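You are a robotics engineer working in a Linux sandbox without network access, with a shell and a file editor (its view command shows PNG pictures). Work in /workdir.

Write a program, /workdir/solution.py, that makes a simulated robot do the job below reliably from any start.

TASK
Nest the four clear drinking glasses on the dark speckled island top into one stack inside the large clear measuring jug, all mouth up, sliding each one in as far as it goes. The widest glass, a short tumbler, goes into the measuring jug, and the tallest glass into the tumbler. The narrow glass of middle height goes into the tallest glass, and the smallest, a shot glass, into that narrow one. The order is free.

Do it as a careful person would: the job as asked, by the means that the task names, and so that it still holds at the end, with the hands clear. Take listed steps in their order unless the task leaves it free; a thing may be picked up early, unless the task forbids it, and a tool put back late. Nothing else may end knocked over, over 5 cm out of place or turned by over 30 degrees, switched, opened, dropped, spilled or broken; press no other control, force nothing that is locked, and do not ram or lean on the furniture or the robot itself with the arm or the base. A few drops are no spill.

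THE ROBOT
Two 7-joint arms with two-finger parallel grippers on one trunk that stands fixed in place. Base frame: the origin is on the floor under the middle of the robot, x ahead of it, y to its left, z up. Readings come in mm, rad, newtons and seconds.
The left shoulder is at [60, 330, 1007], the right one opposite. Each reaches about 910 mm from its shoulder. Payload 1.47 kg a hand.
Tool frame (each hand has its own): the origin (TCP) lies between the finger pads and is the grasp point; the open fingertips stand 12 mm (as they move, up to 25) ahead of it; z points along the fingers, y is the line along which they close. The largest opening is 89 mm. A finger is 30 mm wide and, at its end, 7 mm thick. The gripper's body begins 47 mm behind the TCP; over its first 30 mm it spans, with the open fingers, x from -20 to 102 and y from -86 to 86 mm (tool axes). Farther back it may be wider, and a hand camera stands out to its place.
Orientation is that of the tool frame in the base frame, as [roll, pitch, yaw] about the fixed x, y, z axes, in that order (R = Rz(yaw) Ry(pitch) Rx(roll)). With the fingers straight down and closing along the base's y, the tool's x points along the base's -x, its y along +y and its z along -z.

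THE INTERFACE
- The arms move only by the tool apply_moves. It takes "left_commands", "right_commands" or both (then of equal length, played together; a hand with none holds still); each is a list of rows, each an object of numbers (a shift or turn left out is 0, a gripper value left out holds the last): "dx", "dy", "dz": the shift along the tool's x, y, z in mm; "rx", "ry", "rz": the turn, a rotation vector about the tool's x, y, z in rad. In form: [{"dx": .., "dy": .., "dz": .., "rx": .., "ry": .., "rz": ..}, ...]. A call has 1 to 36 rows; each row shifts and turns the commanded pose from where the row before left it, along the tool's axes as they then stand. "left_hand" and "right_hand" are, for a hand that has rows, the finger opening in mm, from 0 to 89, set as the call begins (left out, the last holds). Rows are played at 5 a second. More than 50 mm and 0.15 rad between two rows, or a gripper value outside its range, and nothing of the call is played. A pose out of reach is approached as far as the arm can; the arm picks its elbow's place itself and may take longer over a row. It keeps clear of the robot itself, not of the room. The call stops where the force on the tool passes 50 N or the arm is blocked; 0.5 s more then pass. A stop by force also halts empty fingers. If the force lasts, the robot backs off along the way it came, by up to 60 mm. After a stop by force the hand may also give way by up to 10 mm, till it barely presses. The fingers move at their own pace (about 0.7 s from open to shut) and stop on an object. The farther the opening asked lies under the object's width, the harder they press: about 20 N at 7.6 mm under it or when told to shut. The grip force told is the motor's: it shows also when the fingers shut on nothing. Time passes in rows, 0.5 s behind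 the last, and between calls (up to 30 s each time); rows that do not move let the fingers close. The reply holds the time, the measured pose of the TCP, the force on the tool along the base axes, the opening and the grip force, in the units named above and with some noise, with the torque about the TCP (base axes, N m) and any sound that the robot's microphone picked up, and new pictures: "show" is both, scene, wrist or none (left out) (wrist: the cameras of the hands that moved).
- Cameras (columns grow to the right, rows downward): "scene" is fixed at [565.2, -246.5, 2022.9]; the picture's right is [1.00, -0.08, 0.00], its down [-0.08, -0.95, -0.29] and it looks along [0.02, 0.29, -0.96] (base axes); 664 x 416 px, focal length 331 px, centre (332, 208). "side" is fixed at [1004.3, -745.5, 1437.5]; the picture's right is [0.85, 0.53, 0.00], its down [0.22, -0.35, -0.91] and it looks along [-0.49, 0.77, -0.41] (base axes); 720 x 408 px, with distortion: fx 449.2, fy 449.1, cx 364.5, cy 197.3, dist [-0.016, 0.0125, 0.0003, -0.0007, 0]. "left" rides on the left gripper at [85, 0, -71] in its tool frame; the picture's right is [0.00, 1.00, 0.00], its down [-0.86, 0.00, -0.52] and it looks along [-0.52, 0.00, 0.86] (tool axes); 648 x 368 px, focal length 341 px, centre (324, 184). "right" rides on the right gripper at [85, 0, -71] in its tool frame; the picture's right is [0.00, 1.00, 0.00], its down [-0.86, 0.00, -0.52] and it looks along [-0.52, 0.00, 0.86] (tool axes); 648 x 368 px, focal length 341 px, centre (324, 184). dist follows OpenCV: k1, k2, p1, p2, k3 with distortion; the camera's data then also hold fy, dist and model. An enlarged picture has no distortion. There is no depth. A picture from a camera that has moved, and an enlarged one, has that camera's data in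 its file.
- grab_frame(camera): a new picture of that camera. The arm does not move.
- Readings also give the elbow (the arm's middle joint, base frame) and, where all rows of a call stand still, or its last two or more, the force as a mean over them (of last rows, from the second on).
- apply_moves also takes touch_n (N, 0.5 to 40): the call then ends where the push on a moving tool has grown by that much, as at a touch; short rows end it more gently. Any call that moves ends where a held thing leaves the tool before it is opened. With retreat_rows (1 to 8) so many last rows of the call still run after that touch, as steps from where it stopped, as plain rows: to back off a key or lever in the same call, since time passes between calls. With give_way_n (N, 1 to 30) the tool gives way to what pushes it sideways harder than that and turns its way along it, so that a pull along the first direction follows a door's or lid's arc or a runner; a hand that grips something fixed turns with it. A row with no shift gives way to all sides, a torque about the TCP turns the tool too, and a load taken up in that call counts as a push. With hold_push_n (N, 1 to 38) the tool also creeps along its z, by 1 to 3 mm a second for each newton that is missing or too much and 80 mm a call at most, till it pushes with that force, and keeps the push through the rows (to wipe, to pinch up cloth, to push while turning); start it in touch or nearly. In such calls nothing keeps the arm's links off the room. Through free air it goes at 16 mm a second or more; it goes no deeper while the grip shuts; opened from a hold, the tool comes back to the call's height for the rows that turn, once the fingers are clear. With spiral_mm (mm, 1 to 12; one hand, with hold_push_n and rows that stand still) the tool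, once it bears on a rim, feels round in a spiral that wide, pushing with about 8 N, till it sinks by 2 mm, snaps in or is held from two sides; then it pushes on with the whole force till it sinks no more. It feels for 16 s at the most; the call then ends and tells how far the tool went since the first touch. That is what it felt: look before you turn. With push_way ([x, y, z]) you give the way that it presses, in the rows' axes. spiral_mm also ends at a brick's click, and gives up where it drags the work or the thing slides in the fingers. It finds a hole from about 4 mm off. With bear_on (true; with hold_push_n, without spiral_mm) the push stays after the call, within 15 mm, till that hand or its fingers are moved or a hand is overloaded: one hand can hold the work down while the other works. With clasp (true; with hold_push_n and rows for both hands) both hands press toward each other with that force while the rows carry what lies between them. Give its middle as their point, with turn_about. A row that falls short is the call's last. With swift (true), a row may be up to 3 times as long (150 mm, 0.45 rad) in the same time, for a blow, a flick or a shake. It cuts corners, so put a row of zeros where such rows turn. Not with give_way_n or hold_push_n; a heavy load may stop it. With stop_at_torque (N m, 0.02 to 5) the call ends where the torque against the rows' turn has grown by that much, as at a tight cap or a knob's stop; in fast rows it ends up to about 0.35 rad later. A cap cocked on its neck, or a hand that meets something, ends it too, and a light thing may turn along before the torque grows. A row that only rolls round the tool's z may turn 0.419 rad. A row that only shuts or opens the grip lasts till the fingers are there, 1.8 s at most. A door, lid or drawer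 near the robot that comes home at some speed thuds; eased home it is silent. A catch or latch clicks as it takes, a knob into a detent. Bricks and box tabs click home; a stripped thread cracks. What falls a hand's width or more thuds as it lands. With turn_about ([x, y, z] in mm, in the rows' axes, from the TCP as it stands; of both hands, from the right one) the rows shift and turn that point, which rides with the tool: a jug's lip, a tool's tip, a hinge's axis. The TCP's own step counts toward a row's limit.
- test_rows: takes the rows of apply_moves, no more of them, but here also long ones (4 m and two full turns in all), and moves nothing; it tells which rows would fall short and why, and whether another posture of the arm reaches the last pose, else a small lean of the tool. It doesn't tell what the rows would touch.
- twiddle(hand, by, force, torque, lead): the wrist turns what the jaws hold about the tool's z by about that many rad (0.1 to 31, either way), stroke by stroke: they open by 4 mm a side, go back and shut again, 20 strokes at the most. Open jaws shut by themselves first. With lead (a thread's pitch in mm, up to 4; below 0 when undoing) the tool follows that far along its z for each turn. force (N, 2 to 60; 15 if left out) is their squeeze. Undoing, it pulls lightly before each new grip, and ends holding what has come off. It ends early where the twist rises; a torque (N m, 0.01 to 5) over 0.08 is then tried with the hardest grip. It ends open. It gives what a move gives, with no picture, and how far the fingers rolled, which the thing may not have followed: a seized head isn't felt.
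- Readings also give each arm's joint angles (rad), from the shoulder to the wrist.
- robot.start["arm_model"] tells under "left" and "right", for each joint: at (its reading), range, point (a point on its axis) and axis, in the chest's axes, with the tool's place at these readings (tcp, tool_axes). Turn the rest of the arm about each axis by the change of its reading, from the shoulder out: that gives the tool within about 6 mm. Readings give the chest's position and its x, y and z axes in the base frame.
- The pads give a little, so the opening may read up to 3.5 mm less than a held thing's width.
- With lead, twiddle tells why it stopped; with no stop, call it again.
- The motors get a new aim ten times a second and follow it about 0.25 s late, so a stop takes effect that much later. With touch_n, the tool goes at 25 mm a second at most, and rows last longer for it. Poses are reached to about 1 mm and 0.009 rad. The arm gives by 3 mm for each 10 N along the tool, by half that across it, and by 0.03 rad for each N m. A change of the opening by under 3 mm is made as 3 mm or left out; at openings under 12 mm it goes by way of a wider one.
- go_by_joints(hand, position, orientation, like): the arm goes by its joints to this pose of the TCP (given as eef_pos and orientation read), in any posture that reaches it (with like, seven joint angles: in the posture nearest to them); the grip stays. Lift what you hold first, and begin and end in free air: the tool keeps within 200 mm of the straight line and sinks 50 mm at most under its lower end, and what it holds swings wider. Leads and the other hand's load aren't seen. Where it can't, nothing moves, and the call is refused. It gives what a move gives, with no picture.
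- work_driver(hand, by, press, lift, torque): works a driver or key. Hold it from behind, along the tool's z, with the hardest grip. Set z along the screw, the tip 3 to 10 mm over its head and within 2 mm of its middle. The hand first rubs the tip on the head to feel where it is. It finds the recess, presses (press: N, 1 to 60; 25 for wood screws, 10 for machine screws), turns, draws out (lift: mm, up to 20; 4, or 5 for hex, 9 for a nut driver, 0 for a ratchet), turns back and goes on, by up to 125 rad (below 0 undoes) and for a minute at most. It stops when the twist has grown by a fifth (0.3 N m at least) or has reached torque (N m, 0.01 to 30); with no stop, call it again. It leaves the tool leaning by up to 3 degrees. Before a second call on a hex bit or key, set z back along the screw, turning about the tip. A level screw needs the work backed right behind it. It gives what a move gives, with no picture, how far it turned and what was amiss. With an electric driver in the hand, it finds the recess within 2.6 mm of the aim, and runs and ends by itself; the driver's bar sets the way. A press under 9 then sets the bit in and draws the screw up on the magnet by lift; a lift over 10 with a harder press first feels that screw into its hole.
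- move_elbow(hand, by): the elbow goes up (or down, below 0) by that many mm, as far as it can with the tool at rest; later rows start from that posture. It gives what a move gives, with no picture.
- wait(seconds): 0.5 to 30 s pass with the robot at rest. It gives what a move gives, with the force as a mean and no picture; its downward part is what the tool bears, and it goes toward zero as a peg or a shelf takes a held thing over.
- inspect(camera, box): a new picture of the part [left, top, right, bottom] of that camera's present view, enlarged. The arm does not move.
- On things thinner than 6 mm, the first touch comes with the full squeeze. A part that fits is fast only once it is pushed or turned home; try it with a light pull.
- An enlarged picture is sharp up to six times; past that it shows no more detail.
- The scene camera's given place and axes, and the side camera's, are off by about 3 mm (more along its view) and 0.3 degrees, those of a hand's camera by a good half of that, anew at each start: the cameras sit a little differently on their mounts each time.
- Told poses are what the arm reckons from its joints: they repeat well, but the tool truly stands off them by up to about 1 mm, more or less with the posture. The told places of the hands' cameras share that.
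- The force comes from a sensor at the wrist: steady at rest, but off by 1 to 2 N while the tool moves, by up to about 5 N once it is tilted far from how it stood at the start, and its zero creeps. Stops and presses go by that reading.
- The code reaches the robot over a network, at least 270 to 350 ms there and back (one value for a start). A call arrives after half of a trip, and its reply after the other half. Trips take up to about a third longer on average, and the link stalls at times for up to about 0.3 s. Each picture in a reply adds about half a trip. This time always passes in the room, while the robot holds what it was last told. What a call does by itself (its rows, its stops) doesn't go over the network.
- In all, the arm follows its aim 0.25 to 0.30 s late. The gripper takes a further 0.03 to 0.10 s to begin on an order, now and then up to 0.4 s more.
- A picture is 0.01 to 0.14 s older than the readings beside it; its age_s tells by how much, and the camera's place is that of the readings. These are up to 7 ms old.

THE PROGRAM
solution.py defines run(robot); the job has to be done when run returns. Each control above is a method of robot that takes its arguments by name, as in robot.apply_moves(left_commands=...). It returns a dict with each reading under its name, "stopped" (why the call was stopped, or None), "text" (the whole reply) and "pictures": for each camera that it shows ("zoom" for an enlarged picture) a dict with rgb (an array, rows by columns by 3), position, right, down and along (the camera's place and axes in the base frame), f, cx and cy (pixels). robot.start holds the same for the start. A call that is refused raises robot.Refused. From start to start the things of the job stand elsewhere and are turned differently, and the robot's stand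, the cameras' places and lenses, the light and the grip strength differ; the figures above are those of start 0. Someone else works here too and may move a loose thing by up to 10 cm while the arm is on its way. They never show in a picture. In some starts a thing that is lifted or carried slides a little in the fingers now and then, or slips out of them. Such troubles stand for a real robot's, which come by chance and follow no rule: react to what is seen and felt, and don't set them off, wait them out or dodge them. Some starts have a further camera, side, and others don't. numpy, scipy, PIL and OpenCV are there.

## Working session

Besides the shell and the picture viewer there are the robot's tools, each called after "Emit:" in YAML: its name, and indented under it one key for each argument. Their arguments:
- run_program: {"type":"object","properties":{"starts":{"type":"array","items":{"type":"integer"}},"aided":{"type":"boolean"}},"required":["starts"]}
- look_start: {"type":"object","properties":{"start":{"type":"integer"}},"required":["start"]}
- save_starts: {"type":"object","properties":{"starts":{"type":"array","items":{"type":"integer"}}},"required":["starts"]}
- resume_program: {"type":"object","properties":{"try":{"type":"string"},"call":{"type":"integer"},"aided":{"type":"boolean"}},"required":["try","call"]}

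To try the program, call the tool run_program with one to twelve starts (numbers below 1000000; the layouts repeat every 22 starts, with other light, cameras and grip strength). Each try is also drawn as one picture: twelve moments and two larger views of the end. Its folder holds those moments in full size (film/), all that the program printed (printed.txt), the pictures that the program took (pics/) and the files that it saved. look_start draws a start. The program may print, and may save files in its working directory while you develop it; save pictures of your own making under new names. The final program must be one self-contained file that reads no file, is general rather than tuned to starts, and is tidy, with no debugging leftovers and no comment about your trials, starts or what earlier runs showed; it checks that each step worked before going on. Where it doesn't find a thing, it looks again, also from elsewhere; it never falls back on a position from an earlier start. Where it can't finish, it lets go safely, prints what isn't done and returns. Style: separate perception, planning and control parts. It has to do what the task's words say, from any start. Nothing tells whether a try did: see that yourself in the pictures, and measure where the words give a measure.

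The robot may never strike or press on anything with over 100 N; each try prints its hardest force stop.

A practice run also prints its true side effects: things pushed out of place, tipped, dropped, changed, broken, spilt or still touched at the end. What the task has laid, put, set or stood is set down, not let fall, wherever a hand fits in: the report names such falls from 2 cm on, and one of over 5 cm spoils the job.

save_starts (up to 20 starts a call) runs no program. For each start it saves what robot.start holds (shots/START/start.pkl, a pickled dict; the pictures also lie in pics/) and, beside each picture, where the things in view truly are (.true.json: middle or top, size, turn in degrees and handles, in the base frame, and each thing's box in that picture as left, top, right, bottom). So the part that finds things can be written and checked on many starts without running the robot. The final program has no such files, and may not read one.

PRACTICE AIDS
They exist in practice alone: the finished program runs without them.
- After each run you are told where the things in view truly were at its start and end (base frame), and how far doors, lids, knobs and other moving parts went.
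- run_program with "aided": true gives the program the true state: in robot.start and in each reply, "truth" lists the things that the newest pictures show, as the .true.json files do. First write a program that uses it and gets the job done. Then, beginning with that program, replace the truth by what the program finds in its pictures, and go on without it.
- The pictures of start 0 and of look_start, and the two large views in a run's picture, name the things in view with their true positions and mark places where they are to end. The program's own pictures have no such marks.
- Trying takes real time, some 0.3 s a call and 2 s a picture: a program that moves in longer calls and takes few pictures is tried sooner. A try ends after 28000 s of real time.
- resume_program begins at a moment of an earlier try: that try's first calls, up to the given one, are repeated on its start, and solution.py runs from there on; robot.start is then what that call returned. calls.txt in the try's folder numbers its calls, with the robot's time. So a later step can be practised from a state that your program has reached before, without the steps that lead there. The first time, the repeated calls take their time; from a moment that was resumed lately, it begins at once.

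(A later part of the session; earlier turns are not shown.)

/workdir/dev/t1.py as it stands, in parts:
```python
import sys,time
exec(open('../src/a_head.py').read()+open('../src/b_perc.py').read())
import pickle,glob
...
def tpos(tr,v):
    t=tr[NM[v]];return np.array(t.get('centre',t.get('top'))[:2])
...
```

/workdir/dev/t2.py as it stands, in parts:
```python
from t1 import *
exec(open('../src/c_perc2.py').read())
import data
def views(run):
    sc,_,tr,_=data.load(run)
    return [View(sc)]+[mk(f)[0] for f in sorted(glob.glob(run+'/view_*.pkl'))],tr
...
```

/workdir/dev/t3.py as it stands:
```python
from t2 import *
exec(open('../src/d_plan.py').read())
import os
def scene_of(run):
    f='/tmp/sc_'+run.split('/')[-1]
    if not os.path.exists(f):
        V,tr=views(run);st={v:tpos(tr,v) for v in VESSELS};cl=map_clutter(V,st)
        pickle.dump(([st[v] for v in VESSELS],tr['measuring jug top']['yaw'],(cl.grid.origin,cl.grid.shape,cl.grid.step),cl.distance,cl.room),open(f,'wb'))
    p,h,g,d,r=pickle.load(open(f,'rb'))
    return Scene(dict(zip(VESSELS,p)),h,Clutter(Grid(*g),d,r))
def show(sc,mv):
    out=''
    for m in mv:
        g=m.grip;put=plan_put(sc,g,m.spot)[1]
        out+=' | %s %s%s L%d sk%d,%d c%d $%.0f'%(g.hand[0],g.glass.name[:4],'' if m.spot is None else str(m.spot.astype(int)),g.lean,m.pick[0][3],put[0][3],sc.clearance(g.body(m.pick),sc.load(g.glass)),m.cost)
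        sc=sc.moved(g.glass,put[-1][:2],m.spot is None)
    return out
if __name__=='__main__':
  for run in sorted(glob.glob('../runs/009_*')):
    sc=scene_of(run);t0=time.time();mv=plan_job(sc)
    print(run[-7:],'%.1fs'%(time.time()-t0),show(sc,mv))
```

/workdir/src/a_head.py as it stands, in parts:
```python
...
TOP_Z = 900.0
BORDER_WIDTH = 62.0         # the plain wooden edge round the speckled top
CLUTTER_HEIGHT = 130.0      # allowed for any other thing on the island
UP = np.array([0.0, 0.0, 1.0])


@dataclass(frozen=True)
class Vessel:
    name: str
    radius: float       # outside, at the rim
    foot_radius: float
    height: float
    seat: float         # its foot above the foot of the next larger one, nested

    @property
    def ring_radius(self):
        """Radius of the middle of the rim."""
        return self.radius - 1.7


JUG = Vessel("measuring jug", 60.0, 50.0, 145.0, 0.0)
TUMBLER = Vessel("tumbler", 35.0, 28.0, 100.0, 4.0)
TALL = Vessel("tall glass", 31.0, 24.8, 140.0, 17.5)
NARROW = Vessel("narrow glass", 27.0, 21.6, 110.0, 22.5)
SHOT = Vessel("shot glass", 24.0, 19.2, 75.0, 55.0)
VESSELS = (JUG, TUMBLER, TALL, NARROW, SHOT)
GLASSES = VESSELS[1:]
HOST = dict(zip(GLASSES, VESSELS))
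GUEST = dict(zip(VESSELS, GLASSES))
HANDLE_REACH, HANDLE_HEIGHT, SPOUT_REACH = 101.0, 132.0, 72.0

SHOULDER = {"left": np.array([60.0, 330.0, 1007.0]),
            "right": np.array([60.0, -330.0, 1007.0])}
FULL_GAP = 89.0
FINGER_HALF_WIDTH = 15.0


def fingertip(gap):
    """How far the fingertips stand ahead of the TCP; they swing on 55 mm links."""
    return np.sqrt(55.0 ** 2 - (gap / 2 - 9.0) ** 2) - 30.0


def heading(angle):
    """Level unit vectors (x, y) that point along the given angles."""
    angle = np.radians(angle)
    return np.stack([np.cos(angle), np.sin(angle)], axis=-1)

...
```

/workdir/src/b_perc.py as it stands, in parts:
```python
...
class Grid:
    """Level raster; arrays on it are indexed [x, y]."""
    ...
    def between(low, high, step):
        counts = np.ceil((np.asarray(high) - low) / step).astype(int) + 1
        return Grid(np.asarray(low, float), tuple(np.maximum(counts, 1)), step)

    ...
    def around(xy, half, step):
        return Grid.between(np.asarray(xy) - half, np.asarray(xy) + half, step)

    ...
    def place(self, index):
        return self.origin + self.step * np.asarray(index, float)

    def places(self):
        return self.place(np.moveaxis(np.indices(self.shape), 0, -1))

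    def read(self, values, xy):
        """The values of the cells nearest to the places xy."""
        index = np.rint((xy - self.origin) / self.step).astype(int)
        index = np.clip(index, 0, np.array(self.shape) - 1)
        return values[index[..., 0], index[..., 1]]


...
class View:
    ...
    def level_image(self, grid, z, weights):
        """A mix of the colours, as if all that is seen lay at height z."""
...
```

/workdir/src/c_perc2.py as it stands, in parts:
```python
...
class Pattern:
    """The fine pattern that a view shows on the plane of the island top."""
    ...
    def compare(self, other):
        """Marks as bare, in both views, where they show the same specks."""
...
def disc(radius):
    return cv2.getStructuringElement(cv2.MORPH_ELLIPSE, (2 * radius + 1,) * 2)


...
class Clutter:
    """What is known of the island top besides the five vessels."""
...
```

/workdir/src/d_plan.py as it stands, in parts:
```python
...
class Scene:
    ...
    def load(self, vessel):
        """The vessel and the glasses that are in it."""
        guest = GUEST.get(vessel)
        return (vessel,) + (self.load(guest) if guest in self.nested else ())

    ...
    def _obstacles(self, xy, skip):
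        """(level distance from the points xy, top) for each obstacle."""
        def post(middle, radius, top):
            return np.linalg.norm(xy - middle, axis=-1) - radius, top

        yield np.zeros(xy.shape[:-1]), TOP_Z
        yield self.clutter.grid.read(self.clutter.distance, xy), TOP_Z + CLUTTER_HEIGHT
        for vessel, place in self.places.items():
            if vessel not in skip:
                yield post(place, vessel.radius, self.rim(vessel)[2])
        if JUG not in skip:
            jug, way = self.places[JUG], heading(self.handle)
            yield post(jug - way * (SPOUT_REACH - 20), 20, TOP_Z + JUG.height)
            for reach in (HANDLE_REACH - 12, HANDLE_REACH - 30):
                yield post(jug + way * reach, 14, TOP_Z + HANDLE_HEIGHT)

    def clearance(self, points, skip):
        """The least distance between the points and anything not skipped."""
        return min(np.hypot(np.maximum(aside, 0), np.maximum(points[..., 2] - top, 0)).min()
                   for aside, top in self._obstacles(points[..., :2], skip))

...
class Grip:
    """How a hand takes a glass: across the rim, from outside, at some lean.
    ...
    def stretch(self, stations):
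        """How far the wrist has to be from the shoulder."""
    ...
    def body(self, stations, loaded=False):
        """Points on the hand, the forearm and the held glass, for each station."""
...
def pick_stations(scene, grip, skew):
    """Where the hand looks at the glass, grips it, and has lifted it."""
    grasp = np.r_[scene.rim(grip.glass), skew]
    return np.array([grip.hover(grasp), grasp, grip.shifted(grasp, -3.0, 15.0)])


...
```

```bash
cd /workdir/dev && cat > t4.py <<'E'
from t3 import *
for s in (5,7,9):
    sc=scene_of('../runs/009_start%d'%s);print('layout',s)
    for lean in (46,52,58,64,70,76,82):
        g=Grip('right',SHOT,lean);o='L%d'%lean
        for sk in (-38,-26,-16,-8,0,8,16,26,38):
            st=pick_stations(sc,g,sk)
            nc=replace(sc,clutter=Clutter(sc.clutter.grid,sc.clutter.distance*0+999,sc.clutter.room))
            o+=' |%s c%d/%d'%(','.join('%d'%a for a in g.stretch(st)),sc.clearance(g.body(st),(SHOT,)),nc.clearance(g.body(st),(SHOT,)))
        print(o)
E
python t4.py
```

```text
layout 5
L46 |668,676,676 c0/0 |645,656,656 c0/0 |633,645,644 c0/0 |627,640,639 c0/0 |625,638,638 c0/0 |627,640,639 c0/0 |633,645,644 c0/0 |645,656,656 c0/0 |668,676,676 c0/0
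L52 |653,663,663 c0/0 |628,642,641 c0/0 |615,631,630 c0/0 |609,626,625 c0/0 |607,624,623 c0/0 |609,626,625 c0/0 |615,631,630 c0/0 |628,642,641 c0/0 |653,663,663 c0/0
L58 |638,651,650 c0/0 |612,629,628 c0/0 |599,617,616 c0/0 |593,613,611 c0/0 |591,611,609 c0/0 |593,613,611 c0/0 |599,617,616 c0/0 |612,629,628 c0/0 |638,651,650 c0/0
L64 |625,640,639 c0/0 |598,617,616 c0/0 |585,607,605 c0/0 |579,603,600 c0/0 |578,601,599 c0/0 |579,603,600 c0/0 |585,607,605 c0/0 |598,617,616 c0/0 |625,640,639 c0/0
L70 |614,632,631 c0/0 |587,609,607 c0/0 |575,599,597 c0/0 |570,597,594 c0/0 |569,596,593 c0/0 |570,597,594 c0/0 |575,599,597 c0/0 |587,609,607 c0/0 |614,632,631 c0/0
L76 |606,626,624 c0/0 |579,603,601 c0/0 |568,595,592 c0/0 |565,594,591 c0/0 |565,595,591 c0/0 |565,594,591 c0/0 |568,595,592 c0/0 |579,603,601 c0/0 |606,626,624 c0/0
L82 |600,622,619 c0/0 |573,599,597 c0/0 |564,593,589 c0/0 |564,595,591 c0/0 |566,599,594 c0/0 |564,595,591 c0/0 |564,593,589 c0/0 |573,599,597 c0/0 |600,622,619 c0/0
layout 7
L46 |697,705,705 c11/11 |675,685,685 c12/23 |662,674,674 c6/52 |656,669,669 c0/64 |654,668,667 c0/64 |656,669,669 c0/64 |662,674,674 c0/64 |675,685,685 c0/64 |697,705,705 c0/64
L52 |682,692,692 c0/0 |658,671,671 c16/16 |645,660,659 c6/38 |639,655,654 c0/58 |637,654,653 c0/63 |639,655,654 c0/63 |645,660,659 c0/63 |658,671,671 c0/63 |682,692,692 c0/63
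L58 |667,680,680 c0/0 |641,658,657 c0/0 |628,647,646 c6/20 |622,642,641 c0/51 |620,641,639 c0/63 |622,642,641 c0/63 |628,647,646 c0/63 |641,658,657 c0/63 |667,680,680 c0/63
L64 |654,670,669 c0/0 |628,647,646 c0/0 |614,637,635 c0/18 |609,633,630 c0/53 |607,631,629 c0/62 |609,633,630 c0/62 |614,637,635 c0/62 |628,647,646 c0/62 |654,670,669 c0/62
L70 |643,661,660 c0/0 |617,639,637 c0/0 |604,629,627 c0/19 |600,627,624 c0/47 |599,626,623 c0/47 |600,627,624 c0/47 |604,629,627 c0/47 |617,639,637 c0/47 |643,661,660 c0/47
L76 |635,655,654 c0/0 |609,633,631 c0/0 |598,625,622 c0/19 |595,624,621 c0/19 |595,625,621 c0/19 |595,624,621 c0/19 |598,625,622 c0/19 |609,633,631 c0/19 |635,655,654 c0/19
L82 |630,651,649 c0/0 |603,629,626 c0/0 |594,623,619 c0/0 |594,625,621 c0/0 |596,629,624 c0/0 |594,625,621 c0/0 |594,623,619 c0/0 |603,629,626 c0/0 |630,651,649 c0/0
layout 9
L46 |671,679,679 c0/0 |649,659,659 c0/0 |636,648,648 c0/0 |630,643,642 c0/0 |628,641,641 c0/0 |630,643,642 c0/0 |636,648,648 c0/0 |649,659,659 c0/0 |671,679,679 c0/0
L52 |656,666,666 c0/0 |632,645,645 c0/0 |618,634,633 c0/0 |613,629,628 c0/0 |611,627,626 c0/0 |613,629,628 c0/0 |618,634,633 c0/0 |632,645,645 c0/0 |656,666,666 c0/0
L58 |641,654,653 c0/0 |615,632,631 c0/0 |602,621,619 c0/0 |596,616,614 c0/0 |594,614,613 c0/0 |596,616,614 c0/0 |602,621,619 c0/0 |615,632,631 c0/0 |641,654,653 c0/0
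L64 |628,643,643 c0/0 |601,621,619 c0/0 |588,610,608 c0/0 |583,606,604 c0/0 |581,605,602 c0/0 |583,606,604 c0/0 |588,610,608 c0/0 |601,621,619 c0/0 |628,643,643 c0/0
L70 |617,635,634 c0/0 |590,612,610 c0/0 |578,603,600 c0/0 |573,600,597 c0/0 |572,599,596 c0/0 |573,600,597 c0/0 |578,603,600 c0/0 |590,612,610 c0/0 |617,635,634 c0/0
L76 |609,629,627 c0/0 |582,606,604 c0/0 |571,598,595 c0/0 |568,598,594 c0/0 |568,599,595 c0/0 |568,598,594 c0/0 |571,598,595 c0/0 |582,606,604 c0/0 |609,629,627 c0/0
L82 |603,625,623 c0/0 |577,603,600 c0/0 |567,596,593 c0/0 |567,598,594 c0/0 |569,602,598 c0/0 |567,598,594 c0/0 |567,596,593 c0/0 |577,603,600 c0/0 |603,625,623 c0/0
```

View /workdir/runs/009_start9/film.png

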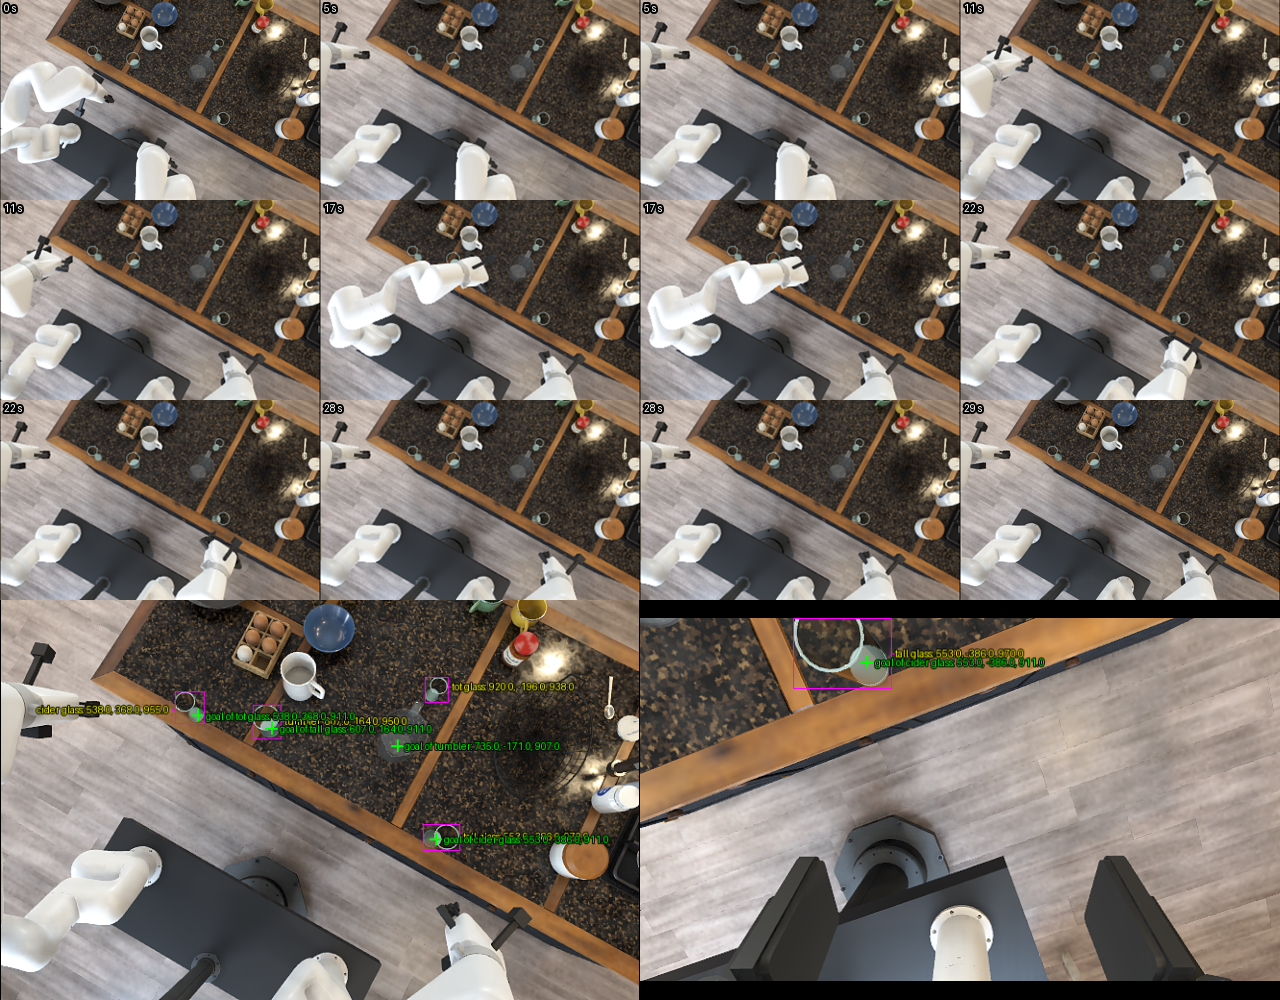

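```bash
cd /workdir/dev && cat > t5.py <<'E'
from t3 import *
ims=[]
for s,gl,hand,lean,sk in ((7,SHOT,'right',59,-10),(9,SHOT,'right',52,0),(5,SHOT,'right',52,0),(14,NARROW,'right',34,0)):
    run='../runs/009_start%d'%s
    sc=scene_of(run);V,tr=views(run)
    G=Grid.around(sc.places[gl]-[150,0],300,1.2)
    im=np.nan_to_num(np.stack([V[0].level_image(G,900,np.eye(3,dtype='f4')[i]) for i in (2,1,0)],-1));im=np.clip(im*1.6,0,255).astype('u1').copy()
    m=(sc.clutter.grid.read(sc.clutter.distance,G.places())==0).astype('u1')
    cv2.drawContours(im,cv2.findContours(m,cv2.RETR_LIST,cv2.CHAIN_APPROX_NONE)[0],-1,(0,0,255),1)
    g=Grip(hand,gl,lean);P=g.body(pick_stations(sc,g,sk)[1:2])[0]
    for p in P:
        c=(255,0,255) if p[2]<1010 else (0,255,255) if p[2]<1035 else (0,255,0) if p[2]<1066 else (120,120,120)
        cv2.circle(im,tuple(((p[:2]-G.origin)/G.step)[::-1].astype(int).tolist()),2,c,-1)
    ims.append(im[::-1,::-1])
cv2.imwrite('../v/a.png',np.vstack([np.hstack(ims[:2]),np.hstack(ims[2:])]))
E
python t5.py
```

```text
(no output)
```

View /workdir/v/a.png

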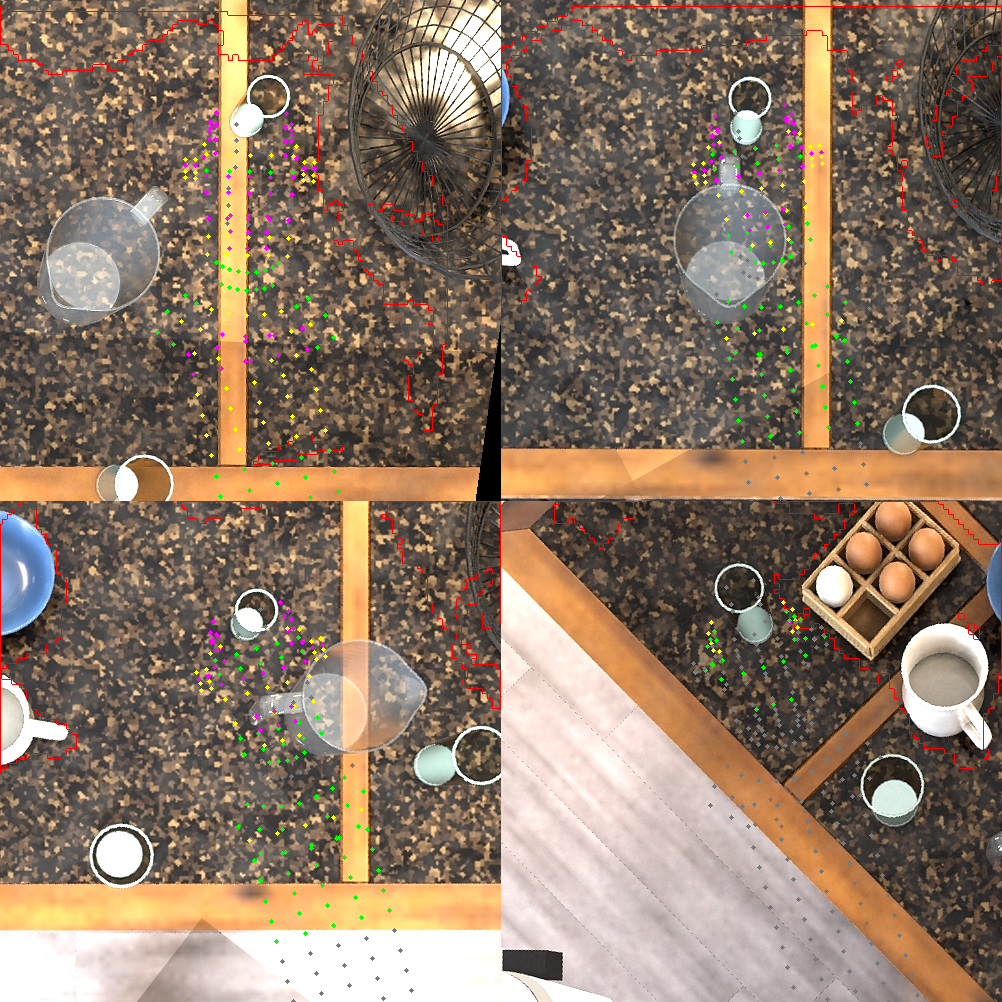

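```bash
cd /workdir/dev && cat > t6.py <<'E'
from t3 import *
run='../runs/009_start7'
V,tr=views(run);places=np.array([tpos(tr,v) for v in VESSELS])
fine = Grid.between(places.min(axis=0) - 300, places.max(axis=0) + 300, Pattern.STEP)
P=[Pattern(v,fine) for v in V]
for a,b in itertools.combinations(P,2):a.compare(b)
ims=[]
for p in P:
    im=np.nan_to_num(np.stack([p.view.level_image(fine,900,np.eye(3,dtype='f4')[i]) for i in (2,1,0)],-1));im=np.clip(im*1.6,0,255).astype('u1').copy()
    cv2.drawContours(im,cv2.findContours(p.bare.astype('u1'),cv2.RETR_LIST,cv2.CHAIN_APPROX_NONE)[0],-1,(0,255,0),2)
    ims.append(cv2.resize(im[::-1,::-1],None,fx=.65,fy=.65,interpolation=cv2.INTER_AREA))
ims+=[ims[0]*0]*2
cv2.imwrite('../v/a.png',np.vstack([np.hstack(ims[i:i+3]) for i in (0,3,6)]))
for s in range(40):
    d=pickle.load(open(f'../shots/{s}/start.pkl','rb'))
    print(s,[k for k,p in d['pictures'].items() if 'dist' in p],end=' ')
E
python t6.py
```

```text
0 ['side'] 1 ['side'] 2 ['side'] 3 ['side'] 4 ['side'] 5 ['side'] 6 ['side'] 7 ['side'] 8 ['side'] 9 ['side'] 10 ['side'] 11 ['side'] 12 ['side'] 13 ['side'] 14 ['side'] 15 ['side'] 16 ['side'] 17 ['side'] 18 ['side'] 19 ['side'] 20 ['side'] 21 ['side'] 22 ['side'] 23 ['side'] 24 ['side'] 25 ['side'] 26 ['side'] 27 ['side'] 28 ['side'] 29 ['side'] 30 ['side'] 31 ['side'] 32 ['side'] 33 ['side'] 34 ['side'] 35 ['side'] 36 ['side'] 37 ['side'] 38 ['side'] 39 ['side'] 
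```

View /workdir/v/a.png

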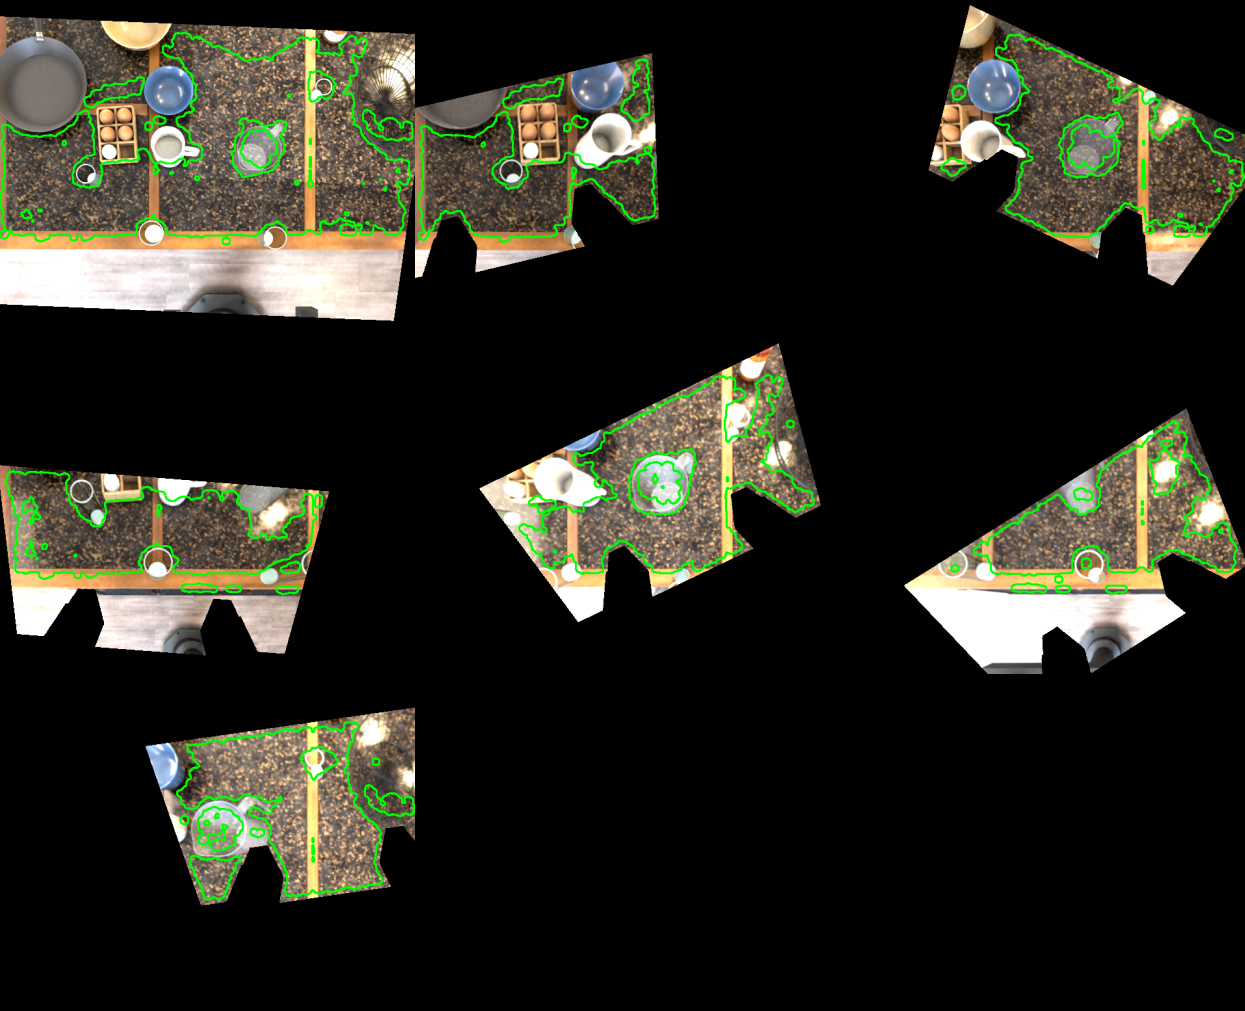

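```bash
cd /workdir && python - <<'E'
s=open('src/c_perc2.py').read()
i=s.index('@dataclass\nclass Clutter')
s=s[:i]+'''@dataclass
class Clutter:
    """What is known of the island top besides the five vessels."""
    grid: Grid
    distances: dict     # {height: distance to the nearest thing that may be so high}
    room: np.ndarray    # distance to the nearest thing or the island's border


def map_clutter(views, standing):
    """Where two views agree on the specks, the top is bare and both lines of
    sight are free; what no such line crosses may be something's body.
    `standing` holds the places of the vessels, which are left out."""
    places = np.array(list(standing.values()))
    fine = Grid.between(places.min(axis=0) - 380, places.max(axis=0) + 380, Pattern.STEP)
    patterns = [Pattern(view, fine) for view in views]
    for one, other in itertools.combinations(patterns, 2):
        one.compare(other)

    grid = Grid.between(fine.origin, fine.place(fine.shape), 6.0)
    cells = grid.places()
    levels = np.arange(5.0, CLUTTER_HEIGHTS[-1] - 10, 10.0)
    free = np.zeros((len(levels), *grid.shape), bool)
    for pattern in patterns:
        cast = pattern.view.cast
        sight = pattern.bare.astype(np.uint8)
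        for vessel, xy in standing.items():
            outline = np.r_[cast(xy + SPOKES * (vessel.radius + 8), vessel.height),
                            xy + SPOKES * (vessel.foot_radius + 14)]
            outline = ((outline - fine.origin) / fine.step)[:, ::-1].astype(np.int32)
            cv2.fillConvexPoly(sight, cv2.convexHull(outline), 1)
        for k, level in enumerate(levels):
            free[k] |= fine.read(sight, cast(cells, level)) > 0

    def distance_to(mask):
        framed = np.pad(mask, 1, constant_values=True)
        return ndimage.distance_transform_edt(~framed)[1:-1, 1:-1] * grid.step

    bare = fine.read(np.any([pattern.bare for pattern in patterns], axis=0), cells)
    island = np.zeros(grid.shape, np.uint8)
    if bare.any():
        cv2.fillConvexPoly(island, cv2.convexHull(cv2.findNonZero(np.uint8(bare))), 1)
    inland = distance_to(island == 0) > BORDER_WIDTH
    hidden = inland & ~free
    for vessel, xy in standing.items():
        hidden &= np.linalg.norm(cells - xy, axis=-1) > vessel.radius + 20
    hidden &= distance_to(ndimage.binary_opening(hidden[0], disc(2))) < OVERHANG
    layers = zip((0.0, *CLUTTER_HEIGHTS), CLUTTER_HEIGHTS)
    return Clutter(grid, {top: distance_to(hidden[levels > low].any(axis=0))
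                          for low, top in layers},
                   distance_to(~inland | hidden.any(axis=0)))
'''
open('src/c_perc2.py','w').write(s)
s=open('src/a_head.py').read()
s=s.replace('''CLUTTER_HEIGHT = 130.0      # allowed for any other thing on the island
''','''CLUTTER_HEIGHTS = (70.0, 100.0, 130.0)      # classes of the other things on it
OVERHANG = 45.0             # of such a thing beyond its foot, at the most
''')
open('src/a_head.py','w').write(s)

s=open('src/d_plan.py').read()
s=s.replace('''        yield self.clutter.grid.read(self.clutter.distance, xy), TOP_Z + CLUTTER_HEIGHT
''','''        for height, distance in self.clutter.distances.items():
            yield self.clutter.grid.read(distance, xy), TOP_Z + height
''')
open('src/d_plan.py','w').write(s)
s=open('dev/t3.py').read().replace('cl.distance,','cl.distances,')
open('dev/t3.py','w').write(s)
E
rm /tmp/sc_*; cd dev; cat > t5.py <<'E'
from t3 import *
ims=[]
for run in sorted(glob.glob('../runs/009_*')):
    sc=scene_of(run);V,tr=views(run)
    G=Grid.between(np.mean(list(sc.places.values()),0)-[300,560],np.mean(list(sc.places.values()),0)+[420,560],2.5)
    im=np.nan_to_num(np.stack([V[0].level_image(G,900,np.eye(3,dtype='f4')[i]) for i in (2,1,0)],-1));im=np.clip(im*1.3,0,255).astype('u1').copy()
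    for (h,d),c in zip(sc.clutter.distances.items(),((0,255,0),(0,255,255),(0,0,255))):
        m=(sc.clutter.grid.read(d,G.places())==0).astype('u1')
        cv2.drawContours(im,cv2.findContours(m,cv2.RETR_LIST,cv2.CHAIN_APPROX_NONE)[0],-1,c,1)
    m=(sc.clutter.grid.read(sc.clutter.room,G.places())>20).astype('u1')
    cv2.drawContours(im,cv2.findContours(m,cv2.RETR_LIST,cv2.CHAIN_APPROX_NONE)[0],-1,(255,255,255),1)
    ims.append(im[::-1,::-1][:288,:448])
cv2.imwrite('../v/a.png',np.vstack([np.hstack(ims[i:i+3]) for i in (0,3,6,9)]))
E
time python t5.py
```

```text
real	0m18.156s
user	0m18.162s
sys	0m0.481s
```

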